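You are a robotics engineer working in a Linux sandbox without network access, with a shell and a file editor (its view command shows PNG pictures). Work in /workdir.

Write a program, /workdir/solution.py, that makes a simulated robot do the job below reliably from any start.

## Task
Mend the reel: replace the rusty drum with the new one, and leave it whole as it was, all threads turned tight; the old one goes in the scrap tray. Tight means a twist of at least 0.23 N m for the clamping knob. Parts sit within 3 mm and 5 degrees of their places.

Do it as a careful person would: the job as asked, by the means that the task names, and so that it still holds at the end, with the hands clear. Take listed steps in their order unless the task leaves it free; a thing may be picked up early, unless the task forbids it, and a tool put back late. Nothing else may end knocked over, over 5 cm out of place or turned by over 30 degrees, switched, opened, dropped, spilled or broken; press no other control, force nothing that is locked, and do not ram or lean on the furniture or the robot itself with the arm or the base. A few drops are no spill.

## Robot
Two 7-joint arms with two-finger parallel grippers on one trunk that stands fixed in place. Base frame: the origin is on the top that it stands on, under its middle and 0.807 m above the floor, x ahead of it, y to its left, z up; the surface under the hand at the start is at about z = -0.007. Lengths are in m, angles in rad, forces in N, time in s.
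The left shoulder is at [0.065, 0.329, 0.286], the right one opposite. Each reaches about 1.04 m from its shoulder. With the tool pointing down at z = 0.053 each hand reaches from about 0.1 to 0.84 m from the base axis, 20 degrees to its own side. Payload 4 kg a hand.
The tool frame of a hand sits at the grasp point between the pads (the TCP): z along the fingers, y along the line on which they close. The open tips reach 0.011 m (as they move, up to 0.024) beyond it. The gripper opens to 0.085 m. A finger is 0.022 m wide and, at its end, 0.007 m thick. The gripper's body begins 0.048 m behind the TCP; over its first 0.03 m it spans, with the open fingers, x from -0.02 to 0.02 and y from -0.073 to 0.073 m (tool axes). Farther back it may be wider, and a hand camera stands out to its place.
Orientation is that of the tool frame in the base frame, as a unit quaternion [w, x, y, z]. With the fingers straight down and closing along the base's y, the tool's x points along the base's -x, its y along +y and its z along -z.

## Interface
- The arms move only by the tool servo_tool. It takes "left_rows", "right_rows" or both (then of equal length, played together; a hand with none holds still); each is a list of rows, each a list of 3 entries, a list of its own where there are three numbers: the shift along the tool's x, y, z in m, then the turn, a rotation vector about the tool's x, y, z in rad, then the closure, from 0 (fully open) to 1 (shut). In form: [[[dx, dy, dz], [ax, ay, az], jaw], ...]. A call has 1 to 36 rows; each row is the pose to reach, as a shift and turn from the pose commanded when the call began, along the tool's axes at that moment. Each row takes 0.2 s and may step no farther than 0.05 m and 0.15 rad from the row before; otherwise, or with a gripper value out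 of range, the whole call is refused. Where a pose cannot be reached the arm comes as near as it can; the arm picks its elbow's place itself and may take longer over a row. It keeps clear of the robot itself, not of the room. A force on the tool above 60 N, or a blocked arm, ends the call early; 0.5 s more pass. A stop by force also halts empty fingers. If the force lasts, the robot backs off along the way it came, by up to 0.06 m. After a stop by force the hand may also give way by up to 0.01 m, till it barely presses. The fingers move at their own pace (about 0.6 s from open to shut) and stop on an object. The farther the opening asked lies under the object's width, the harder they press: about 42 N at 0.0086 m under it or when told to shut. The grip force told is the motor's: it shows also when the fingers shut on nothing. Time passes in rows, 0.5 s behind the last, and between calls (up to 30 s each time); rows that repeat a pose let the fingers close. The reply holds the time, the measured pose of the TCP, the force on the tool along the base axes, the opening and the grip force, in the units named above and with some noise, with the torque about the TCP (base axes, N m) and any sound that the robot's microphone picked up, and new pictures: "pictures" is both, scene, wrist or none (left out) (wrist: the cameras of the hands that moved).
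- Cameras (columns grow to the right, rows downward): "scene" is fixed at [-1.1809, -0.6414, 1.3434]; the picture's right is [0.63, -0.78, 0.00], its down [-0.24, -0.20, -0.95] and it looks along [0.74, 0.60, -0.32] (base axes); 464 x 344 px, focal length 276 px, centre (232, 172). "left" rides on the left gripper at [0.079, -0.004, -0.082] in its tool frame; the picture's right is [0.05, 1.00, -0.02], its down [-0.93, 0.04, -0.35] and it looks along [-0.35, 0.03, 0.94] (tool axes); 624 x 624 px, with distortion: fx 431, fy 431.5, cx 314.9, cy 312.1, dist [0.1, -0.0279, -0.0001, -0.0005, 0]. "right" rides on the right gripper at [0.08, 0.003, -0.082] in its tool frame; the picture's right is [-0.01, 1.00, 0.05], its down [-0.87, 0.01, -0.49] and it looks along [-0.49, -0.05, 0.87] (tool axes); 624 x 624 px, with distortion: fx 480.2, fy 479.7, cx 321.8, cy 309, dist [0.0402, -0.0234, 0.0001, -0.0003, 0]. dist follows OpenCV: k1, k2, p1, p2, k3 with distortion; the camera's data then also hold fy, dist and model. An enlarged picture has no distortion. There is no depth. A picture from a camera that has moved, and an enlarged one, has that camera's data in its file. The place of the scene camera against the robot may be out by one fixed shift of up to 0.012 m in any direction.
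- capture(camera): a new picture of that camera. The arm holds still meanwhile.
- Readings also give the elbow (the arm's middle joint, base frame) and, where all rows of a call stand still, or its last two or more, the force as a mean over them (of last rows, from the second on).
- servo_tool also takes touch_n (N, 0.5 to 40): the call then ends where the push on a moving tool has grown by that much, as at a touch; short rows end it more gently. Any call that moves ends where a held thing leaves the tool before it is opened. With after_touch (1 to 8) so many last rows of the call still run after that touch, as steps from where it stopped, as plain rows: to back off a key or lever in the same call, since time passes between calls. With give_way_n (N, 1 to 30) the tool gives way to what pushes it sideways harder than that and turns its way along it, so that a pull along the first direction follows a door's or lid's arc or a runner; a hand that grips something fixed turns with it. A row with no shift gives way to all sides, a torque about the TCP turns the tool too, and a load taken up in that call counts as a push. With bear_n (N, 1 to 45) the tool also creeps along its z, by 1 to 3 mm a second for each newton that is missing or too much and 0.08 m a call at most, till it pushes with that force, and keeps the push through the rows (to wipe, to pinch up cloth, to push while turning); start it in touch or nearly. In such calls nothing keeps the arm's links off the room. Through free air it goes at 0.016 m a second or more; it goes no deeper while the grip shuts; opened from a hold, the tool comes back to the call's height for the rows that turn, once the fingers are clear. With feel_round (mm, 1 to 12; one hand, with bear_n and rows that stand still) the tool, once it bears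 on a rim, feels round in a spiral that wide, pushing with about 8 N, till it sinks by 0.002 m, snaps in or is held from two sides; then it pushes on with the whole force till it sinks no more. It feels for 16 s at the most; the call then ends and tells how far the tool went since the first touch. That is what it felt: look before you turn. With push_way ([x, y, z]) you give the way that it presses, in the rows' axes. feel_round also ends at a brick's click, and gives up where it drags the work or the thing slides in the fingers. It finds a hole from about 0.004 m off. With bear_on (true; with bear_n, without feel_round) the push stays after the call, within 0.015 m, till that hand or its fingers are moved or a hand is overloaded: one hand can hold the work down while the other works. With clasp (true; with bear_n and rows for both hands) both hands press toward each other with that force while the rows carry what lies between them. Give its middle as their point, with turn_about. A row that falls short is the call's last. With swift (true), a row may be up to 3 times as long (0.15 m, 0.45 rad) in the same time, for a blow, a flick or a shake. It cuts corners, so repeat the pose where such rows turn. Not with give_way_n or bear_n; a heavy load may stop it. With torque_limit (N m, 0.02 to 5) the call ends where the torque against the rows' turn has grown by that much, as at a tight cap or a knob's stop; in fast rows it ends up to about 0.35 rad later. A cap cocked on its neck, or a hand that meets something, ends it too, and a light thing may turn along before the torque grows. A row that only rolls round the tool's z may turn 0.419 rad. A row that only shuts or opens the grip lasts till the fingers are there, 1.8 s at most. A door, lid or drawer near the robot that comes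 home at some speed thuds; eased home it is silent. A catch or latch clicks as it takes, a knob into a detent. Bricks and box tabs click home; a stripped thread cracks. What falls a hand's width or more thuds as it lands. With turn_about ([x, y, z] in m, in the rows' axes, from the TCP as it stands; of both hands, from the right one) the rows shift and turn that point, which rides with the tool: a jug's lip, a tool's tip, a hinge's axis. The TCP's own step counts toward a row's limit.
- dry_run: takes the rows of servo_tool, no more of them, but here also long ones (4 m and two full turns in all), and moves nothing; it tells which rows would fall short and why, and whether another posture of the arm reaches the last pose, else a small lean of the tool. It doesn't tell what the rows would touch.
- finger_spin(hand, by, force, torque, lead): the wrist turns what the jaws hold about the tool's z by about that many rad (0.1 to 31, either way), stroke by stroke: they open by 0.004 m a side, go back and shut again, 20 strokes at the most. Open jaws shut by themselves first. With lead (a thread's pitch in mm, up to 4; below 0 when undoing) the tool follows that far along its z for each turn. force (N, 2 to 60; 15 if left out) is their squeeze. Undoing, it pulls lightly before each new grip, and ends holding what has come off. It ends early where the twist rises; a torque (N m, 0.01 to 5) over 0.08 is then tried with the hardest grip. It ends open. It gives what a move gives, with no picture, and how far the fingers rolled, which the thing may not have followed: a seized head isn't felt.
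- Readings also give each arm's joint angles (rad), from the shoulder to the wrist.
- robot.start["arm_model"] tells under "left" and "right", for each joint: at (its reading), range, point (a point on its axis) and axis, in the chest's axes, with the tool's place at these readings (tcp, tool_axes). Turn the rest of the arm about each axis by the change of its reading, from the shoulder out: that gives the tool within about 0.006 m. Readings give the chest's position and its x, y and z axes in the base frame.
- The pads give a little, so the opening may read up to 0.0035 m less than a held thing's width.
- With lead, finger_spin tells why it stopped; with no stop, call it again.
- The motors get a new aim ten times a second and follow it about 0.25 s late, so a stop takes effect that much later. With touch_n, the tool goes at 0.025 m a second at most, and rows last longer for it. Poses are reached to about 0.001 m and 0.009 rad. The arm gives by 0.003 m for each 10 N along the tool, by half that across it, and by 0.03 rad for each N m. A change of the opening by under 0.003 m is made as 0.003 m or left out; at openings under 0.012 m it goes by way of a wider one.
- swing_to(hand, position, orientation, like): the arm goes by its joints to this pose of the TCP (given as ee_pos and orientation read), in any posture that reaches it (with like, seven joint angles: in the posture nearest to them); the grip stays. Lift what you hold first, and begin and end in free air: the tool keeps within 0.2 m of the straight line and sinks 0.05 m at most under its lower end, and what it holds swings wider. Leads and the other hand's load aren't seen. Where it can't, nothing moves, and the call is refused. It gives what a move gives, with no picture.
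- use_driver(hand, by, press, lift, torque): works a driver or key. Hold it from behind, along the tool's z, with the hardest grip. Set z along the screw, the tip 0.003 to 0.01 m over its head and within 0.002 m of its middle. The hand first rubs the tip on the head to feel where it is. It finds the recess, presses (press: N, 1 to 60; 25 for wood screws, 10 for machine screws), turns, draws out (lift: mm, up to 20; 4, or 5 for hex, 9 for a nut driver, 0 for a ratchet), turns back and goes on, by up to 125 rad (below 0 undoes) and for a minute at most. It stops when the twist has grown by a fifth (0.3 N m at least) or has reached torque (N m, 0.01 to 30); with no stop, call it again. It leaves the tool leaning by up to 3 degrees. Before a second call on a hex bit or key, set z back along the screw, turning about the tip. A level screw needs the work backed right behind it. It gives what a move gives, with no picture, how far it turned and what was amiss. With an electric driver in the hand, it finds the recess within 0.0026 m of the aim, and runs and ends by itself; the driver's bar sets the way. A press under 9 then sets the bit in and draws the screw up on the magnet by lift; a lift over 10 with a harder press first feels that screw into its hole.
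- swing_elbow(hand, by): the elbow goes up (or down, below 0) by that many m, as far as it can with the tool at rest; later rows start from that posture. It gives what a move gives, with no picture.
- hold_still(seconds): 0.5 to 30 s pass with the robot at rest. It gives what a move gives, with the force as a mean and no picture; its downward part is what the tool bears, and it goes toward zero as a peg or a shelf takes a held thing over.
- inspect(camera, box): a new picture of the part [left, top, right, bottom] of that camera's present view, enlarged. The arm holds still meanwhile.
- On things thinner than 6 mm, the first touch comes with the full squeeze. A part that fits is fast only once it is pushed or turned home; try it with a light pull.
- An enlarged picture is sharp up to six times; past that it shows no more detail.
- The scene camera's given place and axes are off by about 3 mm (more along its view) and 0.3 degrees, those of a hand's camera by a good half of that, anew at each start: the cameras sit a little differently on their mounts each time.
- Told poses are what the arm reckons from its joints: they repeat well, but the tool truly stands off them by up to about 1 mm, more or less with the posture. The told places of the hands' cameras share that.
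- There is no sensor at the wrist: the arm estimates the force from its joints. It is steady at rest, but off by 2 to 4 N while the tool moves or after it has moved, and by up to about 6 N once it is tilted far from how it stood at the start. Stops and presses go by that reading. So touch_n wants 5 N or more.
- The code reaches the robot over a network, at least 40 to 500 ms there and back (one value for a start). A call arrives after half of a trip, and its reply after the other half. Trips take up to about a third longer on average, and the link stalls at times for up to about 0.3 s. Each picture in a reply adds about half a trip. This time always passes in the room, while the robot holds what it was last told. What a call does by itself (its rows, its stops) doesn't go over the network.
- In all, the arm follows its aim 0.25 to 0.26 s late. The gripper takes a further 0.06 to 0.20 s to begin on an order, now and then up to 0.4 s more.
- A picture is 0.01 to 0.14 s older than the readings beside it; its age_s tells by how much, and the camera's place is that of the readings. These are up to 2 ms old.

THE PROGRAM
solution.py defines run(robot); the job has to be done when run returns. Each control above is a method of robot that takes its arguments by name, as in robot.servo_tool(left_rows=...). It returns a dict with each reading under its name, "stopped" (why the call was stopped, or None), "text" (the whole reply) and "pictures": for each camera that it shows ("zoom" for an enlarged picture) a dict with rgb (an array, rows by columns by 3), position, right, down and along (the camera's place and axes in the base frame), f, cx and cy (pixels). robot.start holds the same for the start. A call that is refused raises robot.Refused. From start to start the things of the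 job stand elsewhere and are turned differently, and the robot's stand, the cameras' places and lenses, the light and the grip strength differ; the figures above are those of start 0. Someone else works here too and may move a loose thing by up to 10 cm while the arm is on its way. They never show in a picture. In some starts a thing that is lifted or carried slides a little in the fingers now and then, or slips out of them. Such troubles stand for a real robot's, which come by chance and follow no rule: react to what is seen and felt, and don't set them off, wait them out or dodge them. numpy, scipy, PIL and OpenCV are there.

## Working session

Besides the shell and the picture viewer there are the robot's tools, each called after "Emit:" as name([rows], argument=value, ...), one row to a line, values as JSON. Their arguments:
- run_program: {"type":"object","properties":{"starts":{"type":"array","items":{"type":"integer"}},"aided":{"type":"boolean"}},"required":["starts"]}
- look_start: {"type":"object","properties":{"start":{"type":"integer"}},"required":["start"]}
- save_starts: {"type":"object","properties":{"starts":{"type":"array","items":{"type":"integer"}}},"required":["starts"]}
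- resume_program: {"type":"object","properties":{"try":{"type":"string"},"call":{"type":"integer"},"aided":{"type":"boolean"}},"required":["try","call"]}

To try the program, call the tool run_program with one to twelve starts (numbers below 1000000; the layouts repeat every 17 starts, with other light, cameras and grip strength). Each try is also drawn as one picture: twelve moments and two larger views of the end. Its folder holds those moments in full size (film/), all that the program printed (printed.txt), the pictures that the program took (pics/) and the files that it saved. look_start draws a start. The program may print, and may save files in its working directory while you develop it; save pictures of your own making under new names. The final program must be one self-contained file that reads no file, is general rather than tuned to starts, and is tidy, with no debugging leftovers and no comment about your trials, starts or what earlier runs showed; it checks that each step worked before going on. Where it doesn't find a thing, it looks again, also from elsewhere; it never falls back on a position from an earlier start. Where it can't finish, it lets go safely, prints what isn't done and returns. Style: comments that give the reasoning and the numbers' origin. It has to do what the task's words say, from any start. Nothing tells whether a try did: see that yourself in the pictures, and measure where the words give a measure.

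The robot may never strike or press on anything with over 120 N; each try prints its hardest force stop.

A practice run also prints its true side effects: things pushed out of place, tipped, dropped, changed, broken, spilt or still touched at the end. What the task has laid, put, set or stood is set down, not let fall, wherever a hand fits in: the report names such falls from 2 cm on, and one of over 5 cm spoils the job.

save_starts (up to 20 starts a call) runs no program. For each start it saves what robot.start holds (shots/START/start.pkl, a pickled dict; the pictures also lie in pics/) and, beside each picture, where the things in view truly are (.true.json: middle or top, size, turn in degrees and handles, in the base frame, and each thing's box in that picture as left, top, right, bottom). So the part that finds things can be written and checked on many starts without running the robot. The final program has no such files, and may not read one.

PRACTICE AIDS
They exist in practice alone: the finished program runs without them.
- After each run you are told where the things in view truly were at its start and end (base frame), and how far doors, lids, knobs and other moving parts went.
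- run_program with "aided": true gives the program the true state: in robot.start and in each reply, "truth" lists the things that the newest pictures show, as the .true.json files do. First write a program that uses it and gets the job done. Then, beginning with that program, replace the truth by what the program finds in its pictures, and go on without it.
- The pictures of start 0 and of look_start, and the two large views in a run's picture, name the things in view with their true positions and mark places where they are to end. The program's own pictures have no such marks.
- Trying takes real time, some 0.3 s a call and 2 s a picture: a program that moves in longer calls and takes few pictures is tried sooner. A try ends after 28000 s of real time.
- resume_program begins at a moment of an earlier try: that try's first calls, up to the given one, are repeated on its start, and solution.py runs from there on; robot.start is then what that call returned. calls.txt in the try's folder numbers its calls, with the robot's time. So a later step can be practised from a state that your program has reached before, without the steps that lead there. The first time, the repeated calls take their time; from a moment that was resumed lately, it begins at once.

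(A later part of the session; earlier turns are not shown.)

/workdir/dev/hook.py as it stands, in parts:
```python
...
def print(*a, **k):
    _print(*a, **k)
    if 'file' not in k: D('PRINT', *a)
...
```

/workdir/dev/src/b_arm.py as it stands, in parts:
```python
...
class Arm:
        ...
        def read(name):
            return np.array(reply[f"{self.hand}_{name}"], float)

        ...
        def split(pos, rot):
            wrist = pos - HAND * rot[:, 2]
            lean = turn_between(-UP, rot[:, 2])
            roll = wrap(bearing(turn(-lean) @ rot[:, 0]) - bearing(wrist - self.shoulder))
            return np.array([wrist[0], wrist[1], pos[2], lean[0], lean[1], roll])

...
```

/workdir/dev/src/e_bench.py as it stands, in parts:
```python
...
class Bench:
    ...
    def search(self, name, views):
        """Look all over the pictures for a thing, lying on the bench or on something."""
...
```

Emit:
run_program(starts=[70,71,72,73,74,75,76,77,78,79,80,81])

```text
start 70: the program ran to its end; ended at 974 s after 376 calls; force stops 0; side effects: none; picture: runs/031_start70/film.png
truly, at the start (base frame, m): reel frame middle [0.199, -0.031, 0.031], turned -97.0 degrees; new drum middle [0.335, -0.355, 0.011], turned -67.0 degrees; strap spool middle [0.199, -0.031, 0.031], turned -97.0 degrees; side plate middle [0.199, -0.031, 0.049], turned -97.0 degrees; clamping knob middle [0.199, -0.031, 0.06], turned 113.0 degrees; reel scrap top [0.207, 0.227, 0.001], turned -102.0 degrees; reel leaflet middle [0.587, -0.042, 0.264], turned -87.0 degrees; reel parts board middle [0.344, -0.349, 0.005], turned -76.0 degrees; postage label printer print button middle [0.563, -0.405, 0.092], slid to -0.0 (shut 0.0, open 0.002); leaflet riser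 middle [0.568, -0.043, 0.064], turned -87.0 degrees; label roll lid middle [0.64, -0.373, 0.095], turned to -0.0 degrees (shut 0.0, open 100.0); postage label printer middle [0.593, -0.376, 0.043], turned -87.0 degrees; scrap tray middle [0.207, 0.227, 0.011], turned -102.0 degrees; postage label printer plug middle [0.752, -0.446, 0.165], turned -87.0 degrees; punch lever middle [0.578, 0.429, 0.283], turned to -0.0 degrees (shut 0.0, open 60.0); alkaline battery middle [0.03, -0.205, 0.003], turned -26.0 degrees
truly, at the end (base frame, m): reel frame middle [0.198, -0.032, 0.031], turned -100.0 degrees; strap spool middle [0.198, -0.032, 0.031], turned -97.0 degrees; side plate middle [0.198, -0.032, 0.049], turned -100.0 degrees; clamping knob middle [0.198, -0.032, 0.059], turned 111.0 degrees; rusty drum middle [0.207, 0.223, 0.008], turned -87.0 degrees; reel scrap top [0.207, 0.227, 0.001], turned -102.0 degrees; receipt pad middle [0.258, -0.627, -0.001], turned -84.0 degrees; calculator clear key middle [0.229, -0.769, 0.01], slid to -0.0 (shut 0.0, open 0.002); calculator one key middle [0.258, -0.765, 0.013], slid to -0.0 (shut 0.0, open 0.002); calculator four key middle [0.287, -0.761, 0.016], slid to -0.0 (shut 0.0, open 0.002); small blue t-shirt middle [0.088, -0.809, 0.03], its own corners (two of the hem, then the upper outer ends) [[0.009, -0.822, -0.002], [0.079, -0.805, -0.002], [0.142, -0.903, -0.003], [0.028, -0.736, -0.003]], the middle of its top edge [0.176, -0.827, 0.004], 19% lying open; calculator seven key middle [0.315, -0.758, 0.019], slid to -0.0 (shut 0.0, open 0.002); calculator zero key middle [0.233, -0.799, 0.01], slid to -0.0 (shut 0.0, open 0.002); calculator two key middle [0.262, -0.795, 0.013], slid to -0.0 (shut 0.0, open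 0.002); calculator five key middle [0.291, -0.791, 0.016], slid to -0.0 (shut 0.0, open 0.002); calculator eight key middle [0.319, -0.787, 0.019], slid to -0.0 (shut 0.0, open 0.002)
truly, parts that move: postage label printer print button slides from 0 (shut) to 2 (open) mm: -0 at the start, -0 to -0 on the way, -0 at the end; label roll lid turns from 0 (shut) to 100 (open) degrees: -0 at the start, -0 to -0 on the way, -0 at the end; punch lever turns from 0 (shut) to 60 (open) degrees: -0 at the start, -0 to -0 on the way, -0 at the end; punch waste drawer slides from 0 (shut) to 120 (open) mm: 0 at the start, 0 to 0 on the way, 0 at the end; postal scale tare button slides from 0 (shut) to 2 (open) mm: -0 at the start, -0 to -0 on the way, -0 at the end; calculator clear key slides from 0 (shut) to 2 (open) mm: -0 at the start, -0 to -0 on the way, -0 at the end; calculator one key slides from 0 (shut) to 2 (open) mm: -0 at the start, -0 to -0 on the way, -0 at the end; calculator four key slides from 0 (shut) to 2 (open) mm: -0 at the start, -0 to -0 on the way, -0 at the end
The reel is mended.
calls 376 pictures 52

start 71: the program ran to its end; ended at 1141 s after 431 calls; force stops 0; side effects: none; picture: runs/031_start71/film.png
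truly, at the start (base frame, m): reel frame middle [0.393, 0.246, 0.03], turned -98.0 degrees; new drum middle [0.245, -0.011, 0.011], turned 14.0 degrees; strap spool middle [0.393, 0.246, 0.031], turned -98.0 degrees; side plate middle [0.393, 0.246, 0.049], turned -98.0 degrees; reel scrap top [0.326, 0.498, 0.0], turned -97.0 degrees; punch lever middle [0.67, 0.654, 0.275], turned to -0.0 degrees (shut 0.0, open 60.0); reel parts board middle [0.261, -0.043, 0.004], turned -94.0 degrees; postage label printer print button middle [0.542, -0.17, 0.088], slid to -0.0 (shut 0.0, open 0.002); reel leaflet middle [0.602, 0.219, 0.263], turned -93.0 degrees; scrap tray middle [0.326, 0.498, 0.01], turned -97.0 degrees; punch waste drawer middle [0.577, 0.661, 0.007], slid to 0.0 (shut 0.0, open 0.117); leaflet riser middle [0.583, 0.22, 0.063], turned -93.0 degrees; label roll lid middle [0.619, -0.15, 0.092], turned to -0.0 degrees (shut 0.0, open 100.0); postage label printer middle [0.574, -0.146, 0.041], turned -95.0 degrees; punch pins middle [0.68, 0.653, 0.07], slid to -0.0 (shut 0.0, open 0.015); heavy hole punch middle [0.613, 0.658, 0.046], turned -95.0 degrees
truly, at the end (base frame, m): reel frame middle [0.395, 0.245, 0.03], turned -98.0 degrees; strap spool middle [0.395, 0.245, 0.031], turned -98.0 degrees; side plate middle [0.395, 0.245, 0.049], turned -98.0 degrees; clamping knob middle [0.395, 0.245, 0.059], turned 157.0 degrees; reel scrap top [0.326, 0.498, 0.0], turned -97.0 degrees; calculator minus key middle [0.187, -0.575, 0.013], slid to -0.0 (shut 0.0, open 0.002); calculator times key middle [0.216, -0.575, 0.015], slid to -0.0 (shut 0.0, open 0.002); calculator three key middle [0.188, -0.545, 0.013], slid to -0.0 (shut 0.0, open 0.002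); calculator six key middle [0.217, -0.545, 0.015], slid to -0.0 (shut 0.0, open 0.002); calculator plus key middle [0.158, -0.574, 0.01], slid to -0.0 (shut 0.0, open 0.002); calculator equals key middle [0.159, -0.544, 0.01], slid to -0.0 (shut 0.0, open 0.002); calculator divide key middle [0.245, -0.575, 0.018], slid to -0.0 (shut 0.0, open 0.002); calculator two key middle [0.188, -0.515, 0.013], slid to -0.0 (shut 0.0, open 0.002); calculator nine key middle [0.246, -0.545, 0.018], slid to -0.0 (shut 0.0, open 0.002); calculator five key middle [0.217, -0.515, 0.015], slid to -0.0 (shut 0.0, open 0.002); calculator zero key middle [0.159, -0.514, 0.01], slid to -0.0 (shut 0.0, open 0.002)
truly, parts that move: punch lever turns from 0 (shut) to 60 (open) degrees: -0 at the start, -0 to -0 on the way, -0 at the end; postage label printer print button slides from 0 (shut) to 2 (open) mm: -0 at the start, -0 to -0 on the way, -0 at the end; punch waste drawer slides from 0 (shut) to 117 (open) mm: 0 at the start, 0 to 0 on the way, 0 at the end; label roll lid turns from 0 (shut) to 100 (open) degrees: -0 at the start, -0 to -0 on the way, -0 at the end; punch pins slides from 0 (shut) to 15 (open) mm: -0 at the start, -0 to -0 on the way, -0 at the end; top left bench drawer slides from 0 (shut) to 450 (open) mm: 0 at the start, 0 to 0 on the way, 0 at the end; postal scale tare button slides from 0 (shut) to 2 (open) mm: -0 at the start, -0 to -0 on the way, -0 at the end; calculator one key slides from 0 (shut) to 2 (open) mm: -0 at the start, -0 to -0 on the way, -0 at the end
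the fingers shut to 0.020 m, not on the knob; trying again
the knob was not where it had been; trying again
The reel is mended.
calls 431 pictures 54

start 72: the program ran to its end; ended at 1036 s after 411 calls; force stops 0; side effects: none; picture: runs/031_start72/film.png
truly, at the start (base frame, m): reel frame middle [0.202, 0.009, 0.029], turned -78.0 degrees; strap spool middle [0.202, 0.009, 0.029], turned -78.0 degrees; side plate middle [0.202, 0.009, 0.048], turned -78.0 degrees; reel scrap top [0.264, 0.299, -0.003], turned -107.0 degrees; reel leaflet middle [0.61, -0.011, 0.261], turned -95.0 degrees; leaflet riser middle [0.592, -0.01, 0.061], turned -95.0 degrees; punch lever middle [0.62, 0.45, 0.278], turned to -0.0 degrees (shut 0.0, open 60.0); reel parts board middle [0.278, -0.28, 0.002], turned -108.0 degrees; label roll lid middle [0.671, -0.353, 0.092], turned to -0.0 degrees (shut 0.0, open 100.0); postage label printer middle [0.625, -0.355, 0.04], turned -87.0 degrees; scrap tray middle [0.264, 0.299, 0.006], turned -107.0 degrees; punch pins middle [0.63, 0.451, 0.069], slid to -0.0 (shut 0.0, open 0.015); punch waste drawer middle [0.525, 0.446, 0.006], slid to 0.0 (shut 0.0, open 0.118)
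truly, at the end (base frame, m): reel frame middle [0.202, 0.009, 0.029], turned -79.0 degrees; strap spool middle [0.203, 0.009, 0.029], turned -80.0 degrees; side plate middle [0.202, 0.008, 0.048], turned -79.0 degrees; clamping knob middle [0.202, 0.009, 0.058], turned -5.0 degrees; rusty drum middle [0.266, 0.304, 0.005], turned -78.0 degrees; reel scrap top [0.264, 0.299, -0.003], turned -107.0 degrees; receipt pad middle [0.286, -0.602, -0.004], turned -84.0 degrees; small blue t-shirt middle [0.114, -0.781, 0.027], its own corners (two of the hem, then the upper outer ends) [[0.034, -0.793, -0.005], [0.105, -0.778, -0.005], [0.167, -0.877, -0.006], [0.055, -0.708, -0.006]], the middle of its top edge [0.202, -0.801, 0.001], 19% lying open; calculator clear key middle [0.256, -0.743, 0.007], slid to -0.0 (shut 0.0, open 0.002); calculator one key middle [0.285, -0.74, 0.01], slid to -0.0 (shut 0.0, open 0.002); calculator four key middle [0.313, -0.737, 0.013], slid to -0.0 (shut 0.0, open 0.002); calculator zero key middle [0.259, -0.773, 0.007], slid to -0.0 (shut 0.0, open 0.002); calculator seven key middle [0.342, -0.733, 0.016], slid to -0.0 (shut 0.0, open 0.002); calculator two key middle [0.288, -0.77, 0.01], slid to -0.0 (shut 0.0, open 0.002); calculator five key middle [0.317, -0.766, 0.013], slid to -0.0 (shut 0.0, open 0.002); calculator equals key middle [0.263, -0.803, 0.007], slid to -0.0 (shut 0.0, open 0.002)
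truly, parts that move: punch lever turns from 0 (shut) to 60 (open) degrees: -0 at the start, -0 to -0 on the way, -0 at the end; label roll lid turns from 0 (shut) to 100 (open) degrees: -0 at the start, -0 to -0 on the way, -0 at the end; punch pins slides from 0 (shut) to 15 (open) mm: -0 at the start, -0 to -0 on the way, -0 at the end; punch waste drawer slides from 0 (shut) to 118 (open) mm: 0 at the start, 0 to 0 on the way, 0 at the end; postage label printer print button slides from 0 (shut) to 2 (open) mm: -0 at the start, -0 to -0 on the way, -0 at the end; postal scale tare button slides from 0 (shut) to 2 (open) mm: -0 at the start, -0 to -0 on the way, -0 at the end; calculator seven key slides from 0 (shut) to 2 (open) mm: -0 at the start, -0 to -0 on the way, -0 at the end; calculator four key slides from 0 (shut) to 2 (open) mm: -0 at the start, -0 to -0 on the way, -0 at the end
The reel is mended.
calls 411 pictures 53

start 73: the program ran to its end; ended at 1094 s after 413 calls; force stops 0; side effects: none; picture: runs/031_start73/film.png
truly, at the start (base frame, m): reel frame middle [0.318, -0.041, 0.027], turned -52.0 degrees; new drum middle [0.316, -0.299, 0.008], turned 56.0 degrees; strap spool middle [0.318, -0.041, 0.028], turned -52.0 degrees; side plate middle [0.318, -0.041, 0.045], turned -52.0 degrees; clamping knob middle [0.318, -0.041, 0.055], turned -52.0 degrees; reel scrap top [0.232, 0.204, -0.003], turned -73.0 degrees; reel leaflet middle [0.578, -0.079, 0.261], turned -86.0 degrees; leaflet riser middle [0.559, -0.08, 0.06], turned -86.0 degrees; postage label printer print button middle [0.614, -0.47, 0.088], slid to -0.0 (shut 0.0, open 0.002); punch lever middle [0.626, 0.364, 0.269], turned to -0.0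 degrees (shut 0.0, open 60.0); reel parts board middle [0.284, -0.335, 0.001], turned -85.0 degrees; label roll lid middle [0.689, -0.438, 0.091], turned to -0.0 degrees (shut 0.0, open 100.0); postage label printer middle [0.643, -0.441, 0.039], turned -87.0 degrees; scrap tray middle [0.232, 0.204, 0.006], turned -73.0 degrees; punch waste drawer middle [0.534, 0.359, 0.005], slid to 0.0 (shut 0.0, open 0.115); punch pins middle [0.636, 0.365, 0.067], slid to -0.0 (shut 0.0, open 0.015)
truly, at the end (base frame, m): reel frame middle [0.316, -0.043, 0.027], turned -53.0 degrees; strap spool middle [0.316, -0.044, 0.028], turned -57.0 degrees; side plate middle [0.315, -0.043, 0.045], turned -53.0 degrees; clamping knob middle [0.316, -0.043, 0.055], turned -120.0 degrees; reel scrap top [0.232, 0.204, -0.003], turned -73.0 degrees; receipt pad middle [0.308, -0.692, -0.005], turned -84.0 degrees; reel parts board middle [0.284, -0.335, 0.001], turned -85.0 degrees; small blue t-shirt middle [0.137, -0.873, 0.027], its own corners (two of the hem, then the upper outer ends) [[0.058, -0.886, -0.006], [0.129, -0.87, -0.006], [0.192, -0.968, -0.006], [0.078, -0.801, -0.006]], the middle of its top edge [0.226, -0.892, 0.001], 19% lying open; calculator clear key middle [0.279, -0.834, 0.007], slid to -0.0 (shut 0.0, open 0.002)
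truly, parts that move: postage label printer print button slides from 0 (shut) to 2 (open) mm: -0 at the start, -0 to -0 on the way, -0 at the end; punch lever turns from 0 (shut) to 60 (open) degrees: -0 at the start, -0 to -0 on the way, -0 at the end; label roll lid turns from 0 (shut) to 100 (open) degrees: -0 at the start, -0 to -0 on the way, -0 at the end; punch waste drawer slides from 0 (shut) to 115 (open) mm: 0 at the start, 0 to 0 on the way, 0 at the end; punch pins slides from 0 (shut) to 15 (open) mm: -0 at the start, -0 to -0 on the way, -0 at the end; top left bench drawer slides from 0 (shut) to 450 (open) mm: 0 at the start, 0 to 0 on the way, 0 at the end; calculator clear key slides from 0 (shut) to 2 (open) mm: -0 at the start, -0 to -0 on the way, -0 at the end; middle left bench drawer slides from 0 (shut) to 450 (open) mm: 0 at the start, 0 to 0 on the way, 0 at the end
The reel is mended.
calls 413 pictures 52

start 74: the program ran to its end; ended at 998 s after 410 calls; force stops 0; side effects: none; picture: runs/031_start74/film.png
truly, at the start (base frame, m): reel frame middle [0.264, -0.072, 0.031], turned -64.0 degrees; new drum middle [0.251, -0.354, 0.012], turned -57.0 degrees; strap spool middle [0.264, -0.072, 0.032], turned -64.0 degrees; side plate middle [0.264, -0.072, 0.05], turned -64.0 degrees; clamping knob middle [0.264, -0.072, 0.062], turned 106.0 degrees; reel scrap top [0.305, 0.206, 0.0], turned -104.0 degrees; postage label printer print button middle [0.572, -0.437, 0.092], slid to -0.0 (shut 0.0, open 0.002); reel leaflet middle [0.612, -0.065, 0.264], turned -93.0 degrees; label roll lid middle [0.651, -0.414, 0.095], turned to -0.0 degrees (shut 0.0, open 100.0); postage label printer middle [0.605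, -0.411, 0.043], turned -93.0 degrees; reel parts board middle [0.278, -0.332, 0.005], turned -114.0 degrees; leaflet riser middle [0.593, -0.064, 0.064], turned -93.0 degrees; postage label printer plug middle [0.755, -0.499, 0.166], turned -93.0 degrees; scrap tray middle [0.305, 0.206, 0.01], turned -104.0 degrees; postage label printer cord middle [0.731, -0.485, 0.047]; postal scale middle [0.571, -0.635, 0.02], turned -93.0 degrees
truly, at the end (base frame, m): reel frame middle [0.256, -0.071, 0.031], turned -69.0 degrees; strap spool middle [0.256, -0.071, 0.032], turned -69.0 degrees; side plate middle [0.256, -0.071, 0.05], turned -69.0 degrees; clamping knob middle [0.256, -0.071, 0.06], turned 158.0 degrees; rusty drum middle [0.302, 0.2, 0.008], turned -87.0 degrees; reel scrap top [0.305, 0.206, 0.0], turned -104.0 degrees; receipt pad middle [0.244, -0.624, -0.001], turned -90.0 degrees; calculator clear key middle [0.2, -0.762, 0.011], slid to -0.0 (shut 0.0, open 0.002); calculator one key middle [0.229, -0.761, 0.014], slid to -0.0 (shut 0.0, open 0.002); calculator four key middle [0.258, -0.761, 0.016], slid to -0.0 (shut 0.0, open 0.002); calculator seven key middle [0.287, -0.76, 0.019], slid to -0.0 (shut 0.0, open 0.002); small blue t-shirt middle [0.055, -0.786, 0.031], its own corners (two of the hem, then the upper outer ends) [[-0.025, -0.79, -0.002], [0.046, -0.782, -0.002], [0.099, -0.886, -0.002], [0.004, -0.708, -0.002]], the middle of its top edge [0.141, -0.814, 0.005], 19% lying open; calculator zero key middle [0.2, -0.792, 0.011], slid to -0.0 (shut 0.0, open 0.002); calculator two key middle [0.229, -0.791, 0.014], slid to -0.0 (shut 0.0, open 0.002); calculator five key middle [0.258, -0.791, 0.016], slid to -0.0 (shut 0.0, open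 0.002); calculator eight key middle [0.287, -0.79, 0.019], slid to -0.0 (shut 0.0, open 0.002)
truly, parts that move: postage label printer print button slides from 0 (shut) to 2 (open) mm: -0 at the start, -0 to -0 on the way, -0 at the end; label roll lid turns from 0 (shut) to 100 (open) degrees: -0 at the start, -0 to -0 on the way, -0 at the end; calculator clear key slides from 0 (shut) to 2 (open) mm: -0 at the start, -0 to -0 on the way, -0 at the end; calculator one key slides from 0 (shut) to 2 (open) mm: -0 at the start, -0 to -0 on the way, -0 at the end; calculator four key slides from 0 (shut) to 2 (open) mm: -0 at the start, -0 to -0 on the way, -0 at the end; calculator seven key slides from 0 (shut) to 2 (open) mm: -0 at the start, -0 to -0 on the way, -0 at the end; calculator zero key slides from 0 (shut) to 2 (open) mm: -0 at the start, -0 to -0 on the way, -0 at the end; calculator two key slides from 0 (shut) to 2 (open) mm: -0 at the start, -0 to -0 on the way, -0 at the end
The reel is mended.
calls 410 pictures 52

start 75: the program ran to its end; ended at 1145 s after 421 calls; force stops 0; side effects: none; picture: runs/031_start75/film.png
truly, at the start (base frame, m): reel frame middle [0.272, 0.27, 0.029], turned -95.0 degrees; new drum middle [0.221, -0.056, 0.009], turned 120.0 degrees; strap spool middle [0.272, 0.27, 0.03], turned -95.0 degrees; side plate middle [0.272, 0.27, 0.049], turned -95.0 degrees; clamping knob middle [0.272, 0.27, 0.059], turned -95.0 degrees; reel scrap top [0.325, 0.513, -0.002], turned -90.0 degrees; reel leaflet middle [0.598, 0.175, 0.261], turned -98.0 degrees; leaflet riser middle [0.58, 0.177, 0.061], turned -98.0 degrees; reel parts board middle [0.293, -0.09, 0.003], turned -96.0 degrees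; scrap tray middle [0.325, 0.513, 0.008], turned -90.0 degrees; punch lever middle [0.696, 0.639, 0.267], turned to -0.0 degrees (shut 0.0, open 60.0); label roll lid middle [0.636, -0.164, 0.087], turned to -0.0 degrees (shut 0.0, open 100.0); postage label printer middle [0.592, -0.16, 0.038], turned -95.0 degrees; punch waste drawer middle [0.606, 0.648, 0.005], slid to 0.0 (shut 0.0, open 0.114); punch pins middle [0.707, 0.638, 0.067], slid to -0.0 (shut 0.0, open 0.015); heavy hole punch middle [0.641, 0.644, 0.043], turned -95.0 degrees
truly, at the end (base frame, m): reel frame middle [0.273, 0.267, 0.029], turned -93.0 degrees; strap spool middle [0.273, 0.267, 0.03], turned -93.0 degrees; side plate middle [0.273, 0.267, 0.049], turned -93.0 degrees; clamping knob middle [0.273, 0.267, 0.059], turned -98.0 degrees; rusty drum middle [0.326, 0.513, 0.006], turned 146.0 degrees; reel scrap top [0.325, 0.513, -0.002], turned -90.0 degrees; calculator minus key middle [0.2, -0.583, 0.011], slid to -0.0 (shut 0.0, open 0.002); calculator three key middle [0.2, -0.553, 0.011], slid to -0.0 (shut 0.0, open 0.002); calculator plus key middle [0.171, -0.582, 0.008], slid to -0.0 (shut 0.0, open 0.002); calculator equals key middle [0.171, -0.552, 0.008], slid to -0.0 (shut 0.0, open 0.002); calculator times key middle [0.229, -0.584, 0.014], slid to -0.0 (shut 0.0, open 0.002); calculator six key middle [0.229, -0.554, 0.014], slid to -0.0 (shut 0.0, open 0.002); calculator two key middle [0.201, -0.523, 0.011], slid to -0.0 (shut 0.0, open 0.002); calculator zero key middle [0.172, -0.522, 0.008], slid to -0.0 (shut 0.0, open 0.002); calculator five key middle [0.23, -0.524, 0.014], slid to -0.0 (shut 0.0, open 0.002); calculator divide key middle [0.258, -0.584, 0.017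], slid to -0.0 (shut 0.0, open 0.002)
truly, parts that move: punch lever turns from 0 (shut) to 60 (open) degrees: -0 at the start, -0 to -0 on the way, -0 at the end; label roll lid turns from 0 (shut) to 100 (open) degrees: -0 at the start, -0 to -0 on the way, -0 at the end; punch waste drawer slides from 0 (shut) to 114 (open) mm: 0 at the start, 0 to 0 on the way, 0 at the end; punch pins slides from 0 (shut) to 15 (open) mm: -0 at the start, -0 to -0 on the way, -0 at the end; top left bench drawer slides from 0 (shut) to 450 (open) mm: 0 at the start, 0 to 0 on the way, 0 at the end; postage label printer print button slides from 0 (shut) to 2 (open) mm: -0 at the start, -0 to -0 on the way, -0 at the end; postal scale tare button slides from 0 (shut) to 2 (open) mm: -0 at the start, -0 to -0 on the way, -0 at the end; calculator seven key slides from 0 (shut) to 2 (open) mm: -0 at the start, -0 to -0 on the way, -0 at the end
the part slipped out of the fingers; trying again
The reel is mended.
calls 421 pictures 54

start 76: the program ran to its end; ended at 1014 s after 396 calls; force stops 0; side effects: none; picture: runs/031_start76/film.png
truly, at the start (base frame, m): reel frame middle [0.179, -0.03, 0.028], turned -88.0 degrees; new drum middle [0.217, -0.286, 0.008], turned -170.0 degrees; strap spool middle [0.179, -0.03, 0.028], turned -88.0 degrees; side plate middle [0.179, -0.03, 0.047], turned -88.0 degrees; clamping knob middle [0.179, -0.03, 0.057], turned -88.0 degrees; reel scrap top [0.299, 0.214, -0.003], turned -98.0 degrees; reel leaflet middle [0.561, -0.087, 0.26], turned -96.0 degrees; leaflet riser middle [0.542, -0.085, 0.06], turned -96.0 degrees; postage label printer print button middle [0.538, -0.454, 0.084], slid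 to -0.0 (shut 0.0, open 0.002); reel parts board middle [0.251, -0.334, 0.001], turned -78.0 degrees; label roll lid middle [0.614, -0.433, 0.087], turned to -0.0 degrees (shut 0.0, open 100.0); postage label printer middle [0.57, -0.43, 0.038], turned -94.0 degrees; scrap tray middle [0.299, 0.214, 0.006], turned -98.0 degrees; punch lever middle [0.655, 0.371, 0.265], turned to -0.0 degrees (shut 0.0, open 60.0); alkaline battery middle [0.053, -0.181, 0.018], turned 74.0 degrees
truly, at the end (base frame, m): reel frame middle [0.178, -0.031, 0.028], turned -89.0 degrees; strap spool middle [0.178, -0.031, 0.028], turned -97.0 degrees; side plate middle [0.178, -0.031, 0.047], turned -89.0 degrees; clamping knob middle [0.178, -0.031, 0.057], turned 163.0 degrees; rusty drum middle [0.299, 0.21, 0.004], turned -89.0 degrees; reel scrap top [0.299, 0.214, -0.003], turned -98.0 degrees; receipt pad middle [0.205, -0.635, -0.005], turned -91.0 degrees; calculator one key middle [0.187, -0.772, 0.01], slid to -0.0 (shut 0.0, open 0.002); calculator four key middle [0.216, -0.772, 0.013], slid to -0.0 (shut 0.0, open 0.002); calculator clear key middle [0.158, -0.772, 0.007], slid to -0.0 (shut 0.0, open 0.002); calculator seven key middle [0.245, -0.772, 0.016], slid to -0.0 (shut 0.0, open 0.002); calculator two key middle [0.187, -0.802, 0.01], slid to -0.0 (shut 0.0, open 0.002); calculator five key middle [0.216, -0.802, 0.013], slid to -0.0 (shut 0.0, open 0.002); calculator zero key middle [0.158, -0.802, 0.007], slid to -0.0 (shut 0.0, open 0.002); calculator eight key middle [0.245, -0.802, 0.016], slid to -0.0 (shut 0.0, open 0.002); small blue t-shirt middle [0.013, -0.794, 0.027], its own corners (two of the hem, then the upper outer ends) [[-0.068, -0.796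, -0.006], [0.004, -0.789, -0.006], [0.054, -0.894, -0.006], [-0.037, -0.714, -0.006]], the middle of its top edge [0.098, -0.823, 0.001], 19% lying open
truly, parts that move: postage label printer print button slides from 0 (shut) to 2 (open) mm: -0 at the start, -0 to -0 on the way, -0 at the end; label roll lid turns from 0 (shut) to 100 (open) degrees: -0 at the start, -0 to -0 on the way, -0 at the end; punch lever turns from 0 (shut) to 60 (open) degrees: -0 at the start, -0 to -0 on the way, -0 at the end; calculator one key slides from 0 (shut) to 2 (open) mm: -0 at the start, -0 to -0 on the way, -0 at the end; calculator clear key slides from 0 (shut) to 2 (open) mm: -0 at the start, -0 to -0 on the way, -0 at the end; calculator two key slides from 0 (shut) to 2 (open) mm: -0 at the start, -0 to -0 on the way, -0 at the end; calculator five key slides from 0 (shut) to 2 (open) mm: -0 at the start, -0 to -0 on the way, -0 at the end; calculator zero key slides from 0 (shut) to 2 (open) mm: -0 at the start, -0 to -0 on the way, -0 at the end
The reel is mended.
calls 396 pictures 52

start 77: the program ran to its end; ended at 1032 s after 384 calls; force stops 0; side effects: none; picture: runs/031_start77/film.png
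truly, at the start (base frame, m): reel frame middle [0.248, -0.044, 0.033], turned -67.0 degrees; new drum middle [0.217, -0.324, 0.014], turned -32.0 degrees; strap spool middle [0.248, -0.044, 0.034], turned -67.0 degrees; side plate middle [0.248, -0.044, 0.052], turned -67.0 degrees; clamping knob middle [0.248, -0.044, 0.063], turned -17.0 degrees; reel scrap top [0.167, 0.159, 0.003], turned -87.0 degrees; punch waste drawer middle [0.46, 0.361, 0.011], slid to 0.0 (shut 0.0, open 0.117); punch lever middle [0.554, 0.362, 0.281], turned to -0.0 degrees (shut 0.0, open 60.0); heavy hole punch middle [0.496, 0.361, 0.05], turned -89.0 degrees; punch pins middle [0.565, 0.362, 0.074], slid to -0.0 (shut 0.0, open 0.015); reel leaflet middle [0.551, -0.106, 0.267], turned -96.0 degrees; leaflet riser middle [0.533, -0.104, 0.067], turned -96.0 degrees; reel parts board middle [0.259, -0.335, 0.008], turned -86.0 degrees; scrap tray middle [0.167, 0.159, 0.013], turned -87.0 degrees; label roll lid middle [0.575, -0.443, 0.097], turned to -0.0 degrees (shut 0.0, open 100.0); postage label printer middle [0.529, -0.443, 0.045], turned -89.0 degrees
truly, at the end (base frame, m): reel frame middle [0.25, -0.047, 0.033], turned -68.0 degrees; strap spool middle [0.25, -0.046, 0.034], turned -67.0 degrees; side plate middle [0.25, -0.046, 0.052], turned -69.0 degrees; clamping knob middle [0.25, -0.047, 0.062], turned 5.0 degrees; reel scrap top [0.167, 0.159, 0.003], turned -87.0 degrees; receipt pad middle [0.182, -0.677, 0.002], turned -86.0 degrees; calculator four key middle [0.204, -0.812, 0.019], slid to -0.0 (shut 0.0, open 0.002); calculator seven key middle [0.232, -0.81, 0.022], slid to -0.0 (shut 0.0, open 0.002); calculator one key middle [0.175, -0.815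, 0.016], slid to -0.0 (shut 0.0, open 0.002); calculator clear key middle [0.146, -0.817, 0.013], slid to -0.0 (shut 0.0, open 0.002); reel parts board middle [0.259, -0.335, 0.008], turned -86.0 degrees; calculator five key middle [0.206, -0.842, 0.019], slid to -0.0 (shut 0.0, open 0.002); calculator eight key middle [0.235, -0.84, 0.022], slid to -0.0 (shut 0.0, open 0.002); calculator zero key middle [0.148, -0.847, 0.013], slid to -0.0 (shut 0.0, open 0.002); postal scale tare button middle [0.406, -0.74, 0.027], slid to -0.0 (shut 0.0, open 0.002); desk calculator middle [0.218, -0.856, 0.013], turned -85.0 degrees
truly, parts that move: punch waste drawer slides from 0 (shut) to 117 (open) mm: 0 at the start, 0 to 0 on the way, 0 at the end; punch lever turns from 0 (shut) to 60 (open) degrees: -0 at the start, -0 to -0 on the way, -0 at the end; punch pins slides from 0 (shut) to 15 (open) mm: -0 at the start, -0 to -0 on the way, -0 at the end; label roll lid turns from 0 (shut) to 100 (open) degrees: -0 at the start, -0 to -0 on the way, -0 at the end; postage label printer print button slides from 0 (shut) to 2 (open) mm: -0 at the start, -0 to -0 on the way, -0 at the end; postal scale tare button slides from 0 (shut) to 2 (open) mm: -0 at the start, -0 to -0 on the way, -0 at the end; calculator four key slides from 0 (shut) to 2 (open) mm: -0 at the start, -0 to -0 on the way, -0 at the end; calculator one key slides from 0 (shut) to 2 (open) mm: -0 at the start, -0 to -0 on the way, -0 at the end
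The reel is mended.
calls 384 pictures 52

start 78: the program ran to its end; ended at 1045 s after 407 calls; force stops 0; side effects: none; picture: runs/031_start78/film.png
truly, at the start (base frame, m): reel frame middle [0.308, 0.295, 0.027], turned -118.0 degrees; new drum middle [0.345, 0.146, 0.007], turned 0.0 degrees; strap spool middle [0.308, 0.295, 0.028], turned -118.0 degrees; side plate middle [0.308, 0.295, 0.046], turned -118.0 degrees; clamping knob middle [0.308, 0.295, 0.058], turned 68.0 degrees; punch lever middle [0.54, 0.737, 0.259], turned to -0.0 degrees (shut 0.0, open 60.0); reel leaflet middle [0.545, 0.29, 0.258], turned -85.0 degrees; postage label printer print button middle [0.562, -0.098, 0.087], slid to -0.0 (shut 0.0, open 0.002); reel parts board middle [0.302, 0.033, 0.0], turned -89.0 degrees; leaflet riser middle [0.526, 0.288, 0.058], turned -85.0 degrees; label roll lid middle [0.638, -0.062, 0.091], turned to -0.0 degrees (shut 0.0, open 100.0); postage label printer middle [0.591, -0.067, 0.038], turned -84.0 degrees; scrap tray middle [0.182, 0.502, 0.005], turned -63.0 degrees; punch pins middle [0.55, 0.738, 0.062], slid to -0.0 (shut 0.0, open 0.014); punch waste drawer middle [0.451, 0.728, 0.002], slid to 0.0 (shut 0.0, open 0.112); heavy hole punch middle [0.485, 0.732, 0.039], turned -84.0 degrees
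truly, at the end (base frame, m): reel frame middle [0.308, 0.295, 0.027], turned -118.0 degrees; strap spool middle [0.308, 0.295, 0.028], turned -118.0 degrees; side plate middle [0.308, 0.295, 0.046], turned -118.0 degrees; clamping knob middle [0.308, 0.295, 0.057], turned -105.0 degrees; small blue t-shirt middle [0.103, -0.519, 0.025], its own corners (two of the hem, then the upper outer ends) [[0.024, -0.535, -0.008], [0.094, -0.516, -0.008], [0.161, -0.611, -0.008], [0.041, -0.449, -0.008]], the middle of its top edge [0.192, -0.534, -0.001], 19% lying open; calculator plus key middle [0.258, -0.562, 0.005], slid to -0.0 (shut 0.0, open 0.002); calculator equals key middle [0.253, -0.533, 0.005], slid to -0.0 (shut 0.0, open 0.002); scrap tray middle [0.182, 0.502, 0.005], turned -63.0 degrees; calculator zero key middle [0.248, -0.503, 0.005], slid to -0.0 (shut 0.0, open 0.002); calculator minus key middle [0.287, -0.557, 0.008], slid to -0.0 (shut 0.0, open 0.002); calculator three key middle [0.281, -0.528, 0.008], slid to -0.0 (shut 0.0, open 0.002); calculator clear key middle [0.243, -0.474, 0.005], slid to -0.0 (shut 0.0, open 0.002); calculator two key middle [0.276, -0.498, 0.008], slid to -0.0 (shut 0.0, open 0.002); calculator times key middle [0.315, -0.553, 0.011], slid to -0.0 (shut 0.0, open 0.002); calculator six key middle [0.31, -0.523, 0.011], slid to -0.0 (shut 0.0, open 0.002); calculator one key middle [0.271, -0.469, 0.008], slid to -0.0 (shut 0.0, open 0.002)
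truly, parts that move: punch lever turns from 0 (shut) to 60 (open) degrees: -0 at the start, -0 to -0 on the way, -0 at the end; postage label printer print button slides from 0 (shut) to 2 (open) mm: -0 at the start, -0 to -0 on the way, -0 at the end; label roll lid turns from 0 (shut) to 100 (open) degrees: -0 at the start, -0 to -0 on the way, -0 at the end; punch pins slides from 0 (shut) to 14 (open) mm: -0 at the start, -0 to -0 on the way, -0 at the end; punch waste drawer slides from 0 (shut) to 112 (open) mm: 0 at the start, 0 to 0 on the way, 0 at the end; postal scale tare button slides from 0 (shut) to 2 (open) mm: -0 at the start, -0 to -0 on the way, -0 at the end; calculator seven key slides from 0 (shut) to 2 (open) mm: -0 at the start, -0 to -0 on the way, -0 at the end; calculator four key slides from 0 (shut) to 2 (open) mm: -0 at the start, -0 to -0 on the way, -0 at the end
The reel is mended.
calls 407 pictures 52

start 79: the program ran to its end; ended at 986 s after 387 calls; force stops 0; side effects: none; picture: runs/031_start79/film.png
truly, at the start (base frame, m): reel frame middle [0.225, -0.021, 0.025], turned -86.0 degrees; strap spool middle [0.225, -0.021, 0.026], turned -86.0 degrees; side plate middle [0.225, -0.021, 0.044], turned -86.0 degrees; clamping knob middle [0.225, -0.021, 0.054], turned -86.0 degrees; reel scrap top [0.248, 0.178, -0.005], turned -113.0 degrees; reel leaflet middle [0.594, -0.134, 0.259], turned -99.0 degrees; leaflet riser middle [0.576, -0.131, 0.059], turned -99.0 degrees; scrap tray middle [0.248, 0.178, 0.005], turned -113.0 degrees; punch lever middle [0.624, 0.334, 0.266], turned to -0.0 degrees (shut 0.0, open 60.0); reel parts board middle [0.263, -0.375, 0.0], turned -83.0 degrees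; postage label printer print button middle [0.539, -0.495, 0.082], slid to -0.0 (shut 0.0, open 0.002); label roll lid middle [0.614, -0.471, 0.085], turned to -0.0 degrees (shut 0.0, open 100.0); postage label printer middle [0.57, -0.469, 0.035], turned -92.0 degrees; punch waste drawer middle [0.532, 0.337, 0.003], slid to 0.0 (shut 0.0, open 0.114)
truly, at the end (base frame, m): reel frame middle [0.225, -0.023, 0.025], turned -89.0 degrees; strap spool middle [0.225, -0.023, 0.026], turned -90.0 degrees; side plate middle [0.225, -0.023, 0.044], turned -89.0 degrees; clamping knob middle [0.225, -0.023, 0.054], turned -72.0 degrees; rusty drum middle [0.251, 0.182, 0.002], turned -84.0 degrees; reel scrap top [0.249, 0.179, -0.005], turned -113.0 degrees; receipt pad middle [0.213, -0.689, -0.006], turned -89.0 degrees; reel parts board middle [0.263, -0.375, 0.0], turned -83.0 degrees; calculator one key middle [0.201, -0.827, 0.008], slid to -0.0 (shut 0.0, open 0.002); calculator four key middle [0.23, -0.825, 0.011], slid to -0.0 (shut 0.0, open 0.002); calculator clear key middle [0.172, -0.828, 0.005], slid to -0.0 (shut 0.0, open 0.002); calculator seven key middle [0.259, -0.824, 0.014], slid to -0.0 (shut 0.0, open 0.002); calculator two key middle [0.202, -0.857, 0.008], slid to -0.0 (shut 0.0, open 0.002); calculator five key middle [0.231, -0.855, 0.011], slid to -0.0 (shut 0.0, open 0.002); calculator zero key middle [0.173, -0.858, 0.005], slid to -0.0 (shut 0.0, open 0.002); calculator eight key middle [0.26, -0.854, 0.014], slid to -0.0 (shut 0.0, open 0.002)
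truly, parts that move: punch lever turns from 0 (shut) to 60 (open) degrees: -0 at the start, -0 to -0 on the way, -0 at the end; postage label printer print button slides from 0 (shut) to 2 (open) mm: -0 at the start, -0 to -0 on the way, -0 at the end; label roll lid turns from 0 (shut) to 100 (open) degrees: -0 at the start, -0 to -0 on the way, -0 at the end; punch waste drawer slides from 0 (shut) to 114 (open) mm: 0 at the start, 0 to 0 on the way, 0 at the end; postal scale tare button slides from 0 (shut) to 2 (open) mm: -0 at the start, -0 to -0 on the way, -0 at the end; calculator one key slides from 0 (shut) to 2 (open) mm: -0 at the start, -0 to -0 on the way, -0 at the end; calculator four key slides from 0 (shut) to 2 (open) mm: -0 at the start, -0 to -0 on the way, -0 at the end; calculator clear key slides from 0 (shut) to 2 (open) mm: -0 at the start, -0 to -0 on the way, -0 at the end
The reel is mended.
calls 387 pictures 53

start 80: the program ran to its end; ended at 990 s after 402 calls; force stops 0; side effects: none; picture: runs/031_start80/film.png
truly, at the start (base frame, m): reel frame middle [0.25, -0.054, 0.034], turned -55.0 degrees; new drum middle [0.25, -0.242, 0.015], turned -163.0 degrees; strap spool middle [0.25, -0.054, 0.035], turned -55.0 degrees; side plate middle [0.25, -0.054, 0.053], turned -55.0 degrees; clamping knob middle [0.25, -0.054, 0.064], turned -180.0 degrees; reel scrap top [0.239, 0.249, 0.004], turned -85.0 degrees; reel leaflet middle [0.552, -0.101, 0.267], turned -99.0 degrees; leaflet riser middle [0.534, -0.098, 0.067], turned -99.0 degrees; reel parts board middle [0.24, -0.32, 0.008], turned -105.0 degrees; punch lever middle [0.644, 0.327, 0.271], turned to -0.0 degrees (shut 0.0, open 60.0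); postage label printer print button middle [0.491, -0.492, 0.09], slid to -0.0 (shut 0.0, open 0.002); scrap tray middle [0.239, 0.249, 0.015], turned -85.0 degrees; label roll lid middle [0.567, -0.475, 0.093], turned to -0.0 degrees (shut 0.0, open 100.0); alkaline battery middle [0.003, -0.184, 0.006], turned -51.0 degrees; postage label printer middle [0.523, -0.47, 0.044], turned -96.0 degrees
truly, at the end (base frame, m): reel frame middle [0.254, -0.062, 0.034], turned -56.0 degrees; new drum middle [0.254, -0.063, 0.011], turned -99.0 degrees; strap spool middle [0.255, -0.063, 0.035], turned -56.0 degrees; side plate middle [0.254, -0.062, 0.053], turned -56.0 degrees; clamping knob middle [0.254, -0.062, 0.063], turned -176.0 degrees; rusty drum middle [0.238, 0.252, 0.012], turned -84.0 degrees; reel scrap top [0.239, 0.249, 0.004], turned -85.0 degrees; receipt pad middle [0.15, -0.659, 0.002], turned -93.0 degrees; calculator seven key middle [0.184, -0.797, 0.023], slid to -0.0 (shut 0.0, open 0.002); calculator four key middle [0.155, -0.796, 0.02], slid to -0.0 (shut 0.0, open 0.002); calculator one key middle [0.126, -0.795, 0.017], slid to -0.0 (shut 0.0, open 0.002); calculator clear key middle [0.097, -0.794, 0.014], slid to -0.0 (shut 0.0, open 0.002); calculator eight key middle [0.182, -0.827, 0.023], slid to -0.0 (shut 0.0, open 0.002); calculator five key middle [0.153, -0.826, 0.02], slid to -0.0 (shut 0.0, open 0.002); postal scale tare button middle [0.365, -0.749, 0.027], slid to -0.0 (shut 0.0, open 0.002); calculator two key middle [0.125, -0.825, 0.017], slid to -0.0 (shut 0.0, open 0.002)
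truly, parts that move: punch lever turns from 0 (shut) to 60 (open) degrees: -0 at the start, -0 to -0 on the way, -0 at the end; postage label printer print button slides from 0 (shut) to 2 (open) mm: -0 at the start, -0 to -0 on the way, -0 at the end; label roll lid turns from 0 (shut) to 100 (open) degrees: -0 at the start, -0 to -0 on the way, -0 at the end; punch waste drawer slides from 0 (shut) to 113 (open) mm: 0 at the start, 0 to 0 on the way, 0 at the end; calculator seven key slides from 0 (shut) to 2 (open) mm: -0 at the start, -0 to -0 on the way, -0 at the end; calculator four key slides from 0 (shut) to 2 (open) mm: -0 at the start, -0 to -0 on the way, -0 at the end; calculator one key slides from 0 (shut) to 2 (open) mm: -0 at the start, -0 to -0 on the way, -0 at the end; calculator clear key slides from 0 (shut) to 2 (open) mm: -0 at the start, -0 to -0 on the way, -0 at the end
The reel is mended.
calls 402 pictures 52

start 81: the program ran to its end; ended at 973 s after 414 calls; force stops 0; side effects: none; picture: runs/031_start81/film.png
truly, at the start (base frame, m): reel frame middle [0.287, 0.272, 0.027], turned -135.0 degrees; new drum middle [0.267, -0.011, 0.008], turned 144.0 degrees; strap spool middle [0.287, 0.272, 0.028], turned -135.0 degrees; side plate middle [0.287, 0.272, 0.046], turned -135.0 degrees; clamping knob middle [0.287, 0.272, 0.056], turned -3.0 degrees; reel scrap top [0.271, 0.496, -0.003], turned -91.0 degrees; reel leaflet middle [0.61, 0.191, 0.26], turned -103.0 degrees; leaflet riser middle [0.592, 0.195, 0.06], turned -103.0 degrees; scrap tray middle [0.271, 0.496, 0.007], turned -91.0 degrees; punch lever middle [0.693, 0.637, 0.274], turned to -0.0 degrees (shut 0.0, open 60.0); reel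 parts board middle [0.276, -0.059, 0.001], turned -89.0 degrees; postage label printer print button middle [0.546, -0.184, 0.087], slid to -0.0 (shut 0.0, open 0.002); punch waste drawer middle [0.599, 0.646, 0.005], slid to 0.0 (shut 0.0, open 0.117); label roll lid middle [0.625, -0.165, 0.09], turned to -0.0 degrees (shut 0.0, open 100.0); postage label printer middle [0.579, -0.161, 0.039], turned -96.0 degrees; punch pins middle [0.703, 0.636, 0.068], slid to -0.0 (shut 0.0, open 0.015)
truly, at the end (base frame, m): reel frame middle [0.286, 0.271, 0.027], turned -135.0 degrees; strap spool middle [0.286, 0.27, 0.028], turned -134.0 degrees; side plate middle [0.286, 0.271, 0.046], turned -136.0 degrees; clamping knob middle [0.286, 0.271, 0.056], turned 59.0 degrees; rusty drum middle [0.274, 0.496, 0.004], turned -120.0 degrees; reel scrap top [0.271, 0.496, -0.003], turned -91.0 degrees; calculator minus key middle [0.183, -0.58, 0.01], slid to -0.0 (shut 0.0, open 0.002); calculator times key middle [0.212, -0.581, 0.013], slid to -0.0 (shut 0.0, open 0.002); calculator three key middle [0.184, -0.55, 0.01], slid to -0.0 (shut 0.0, open 0.002); calculator six key middle [0.213, -0.551, 0.013], slid to -0.0 (shut 0.0, open 0.002); calculator plus key middle [0.154, -0.58, 0.007], slid to -0.0 (shut 0.0, open 0.002); calculator divide key middle [0.241, -0.582, 0.016], slid to -0.0 (shut 0.0, open 0.002); calculator equals key middle [0.155, -0.55, 0.007], slid to -0.0 (shut 0.0, open 0.002); calculator nine key middle [0.242, -0.552, 0.016], slid to -0.0 (shut 0.0, open 0.002); calculator two key middle [0.185, -0.52, 0.01], slid to -0.0 (shut 0.0, open 0.002); calculator five key middle [0.214, -0.521, 0.013], slid to -0.0 (shut 0.0, open 0.002)
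truly, parts that move: punch lever turns from 0 (shut) to 60 (open) degrees: -0 at the start, -0 to -0 on the way, -0 at the end; postage label printer print button slides from 0 (shut) to 2 (open) mm: -0 at the start, -0 to -0 on the way, -0 at the end; punch waste drawer slides from 0 (shut) to 117 (open) mm: 0 at the start, 0 to 0 on the way, 0 at the end; label roll lid turns from 0 (shut) to 100 (open) degrees: -0 at the start, -0 to -0 on the way, -0 at the end; punch pins slides from 0 (shut) to 15 (open) mm: -0 at the start, -0 to -0 on the way, -0 at the end; top left bench drawer slides from 0 (shut) to 450 (open) mm: 0 at the start, 0 to 0 on the way, 0 at the end; postal scale tare button slides from 0 (shut) to 2 (open) mm: -0 at the start, -0 to -0 on the way, -0 at the end; calculator seven key slides from 0 (shut) to 2 (open) mm: -0 at the start, -0 to -0 on the way, -0 at the end
The reel is mended.
calls 414 pictures 52
```

```bash
cd /workdir/runs; for s in 70 71 72 73 74 75 76 77 78 79 80 81; do echo "== $s $(grep -E 'stroke' 031_start$s/dbg.txt | tail -2 | awk '{print $4,$5}' | tr '\n' ' ') $(grep -E 'put rusty' 031_start$s/dbg.txt | cut -d']' -f2- | tr '\n' ' ')"; python3 - $s <<'E'
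import re,sys
L=open(f'/workdir/runs/031_start{sys.argv[1]}/dbg.txt').read().split('\n')
for i,l in enumerate(L):
    m=re.search(r'fit frame \w+ [\d.]+ d \[(.*?)\] dyaw (\S+)',l)
    if m:
        d=[float(x) for x in m[1].split()]
        if max(abs(d[0]),abs(d[1]))>1.4 or abs(float(m[2]))>1.4: print('   ',L[i-1][:90],'|',l[:70])
E
done
```

```text
== 70 STOP -2.09 STOP -0.17   put rusty drum tray True [206. 224.   0.] 
== 71 STOP -2.19 STOP -0.04   put rusty drum tray True [328. 494.  -1.] 
== 72 STOP -1.25 STOP -0.23   put rusty drum tray True [266. 305.  -4.] 
== 73 STOP -1.44 STOP -0.11   put rusty drum tray True [232. 207.  -4.] 
    [43 t=154] turning [0.08, -0.95, -0.18, 0.69, 0.93] 27s | [46 t=192]   fit frame ok 0.78 d [1.7 0.5 0. ] dyaw 0.3 tilt 0.0 h 0.0
    [144 t=434]   fit knob ok 0.81 d [-0.   0.2 -0.3] dyaw 1.2 tilt 0.0 h 62.7  | [154 t=474]   fit frame ok 0.84 d [-1.   2.1  0. ] dyaw 0.4 tilt 0.0 h
    [312 t=793] turning [0.09, 0.61, -0.17, 0.46, 0.03] 24s | [316 t=832]   fit frame ok 0.76 d [ 1.7 -1.3  0. ] dyaw -0.0 tilt 0.0 
== 74 STOP -0.87 STOP -0.38   put rusty drum tray True [303. 199.  -0.] 
    [129 t=374]   fit knob ok 0.86 d [ 0.1  0.1 -0.1] dyaw 0.7 tilt 0.0 h 62.9  | [139 t=408]   fit frame ok 0.85 d [-1.2  3.4  0. ] dyaw 0.5 tilt 0.0 h
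    [299 t=699] turning [0.08, -0.72, -0.1, 0.74, -1.99] 22s | [303 t=732]   fit frame ok 0.76 d [-0.6 -2.3  0. ] dyaw -0.4 tilt 0.0 
    [398 t=966]   stroke STOP -0.38 tq 0.74 w 30.4 over 0.0 [-0.6  0.6  4.4] [-3.3 -0.3 -0.6]  | [403 t=973]   fit frame ok 0.71 d [-4.7 -0.8  0. ] dyaw -4.7 tilt 0.0 
== 75 STOP -1.99 STOP -0.05   put rusty drum tray True [326. 512.  -3.] 
== 76 STOP -1.37 STOP -0.15   put rusty drum tray True [299. 210.  -3.] 
== 77 STOP -0.66 STOP -0.05   put rusty drum tray True [168. 159.   3.] 
== 78 STOP -1.47 STOP -0.26   put rusty drum tray True [184. 504.  -5.] 
    [43 t=154] turning [0.08, 0.77, 0.0, 0.61, 0.08] 20s | [46 t=181]   fit frame ok 0.63 d [ 0.7 -1.5  0. ] dyaw 0.3 tilt 0.0 h 
    [49 t=191] hold [-0.1  0.6 -0.1] [ 2.1  3.6 25. ] sw -0.34 elbow [186.  621.9 562.1] [194. | [52 t=204]   fit frame ok 0.83 d [-0.9  1.7  0. ] dyaw -0.2 tilt 0.0 h
== 79 STOP -0.91 STOP -0.02   put rusty drum tray True [251. 182.  -6.] 
    [375 t=953]   stroke STOP -0.02 tq -0.42 w 29.6 over 0.0 [ 0.3 -1.1  2.5] [-0.2 -0.1  0.1] | [380 t=961]   fit frame ok 0.67 d [-1.  -0.6  0. ] dyaw -1.9 tilt 0.0 
== 80 STOP -0.80 STOP -0.14   put rusty drum tray True [239. 252.   4.] 
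    [137 t=385]   stroke None 2.36 tq -0.19 w 30.0 over 8.2 [-0.8 -5.2  0.7] [-0.4 -1.   0.6]  | [142 t=392]   fit frame ok 0.68 d [-0.  -1.7  0. ] dyaw -0.3 tilt 0.0 
    [306 t=736]   fit knob ok 0.78 d [ 0.3 -0.1 -0.4] dyaw 0.4 tilt 0.3 h 60.6  | [309 t=740]   fit frame ok 0.65 d [ 4.2 -5.5  0. ] dyaw 0.2 tilt 0.0 h
== 81 STOP -1.66 STOP -0.05   put rusty drum tray True [274. 496.  -4.] 
```

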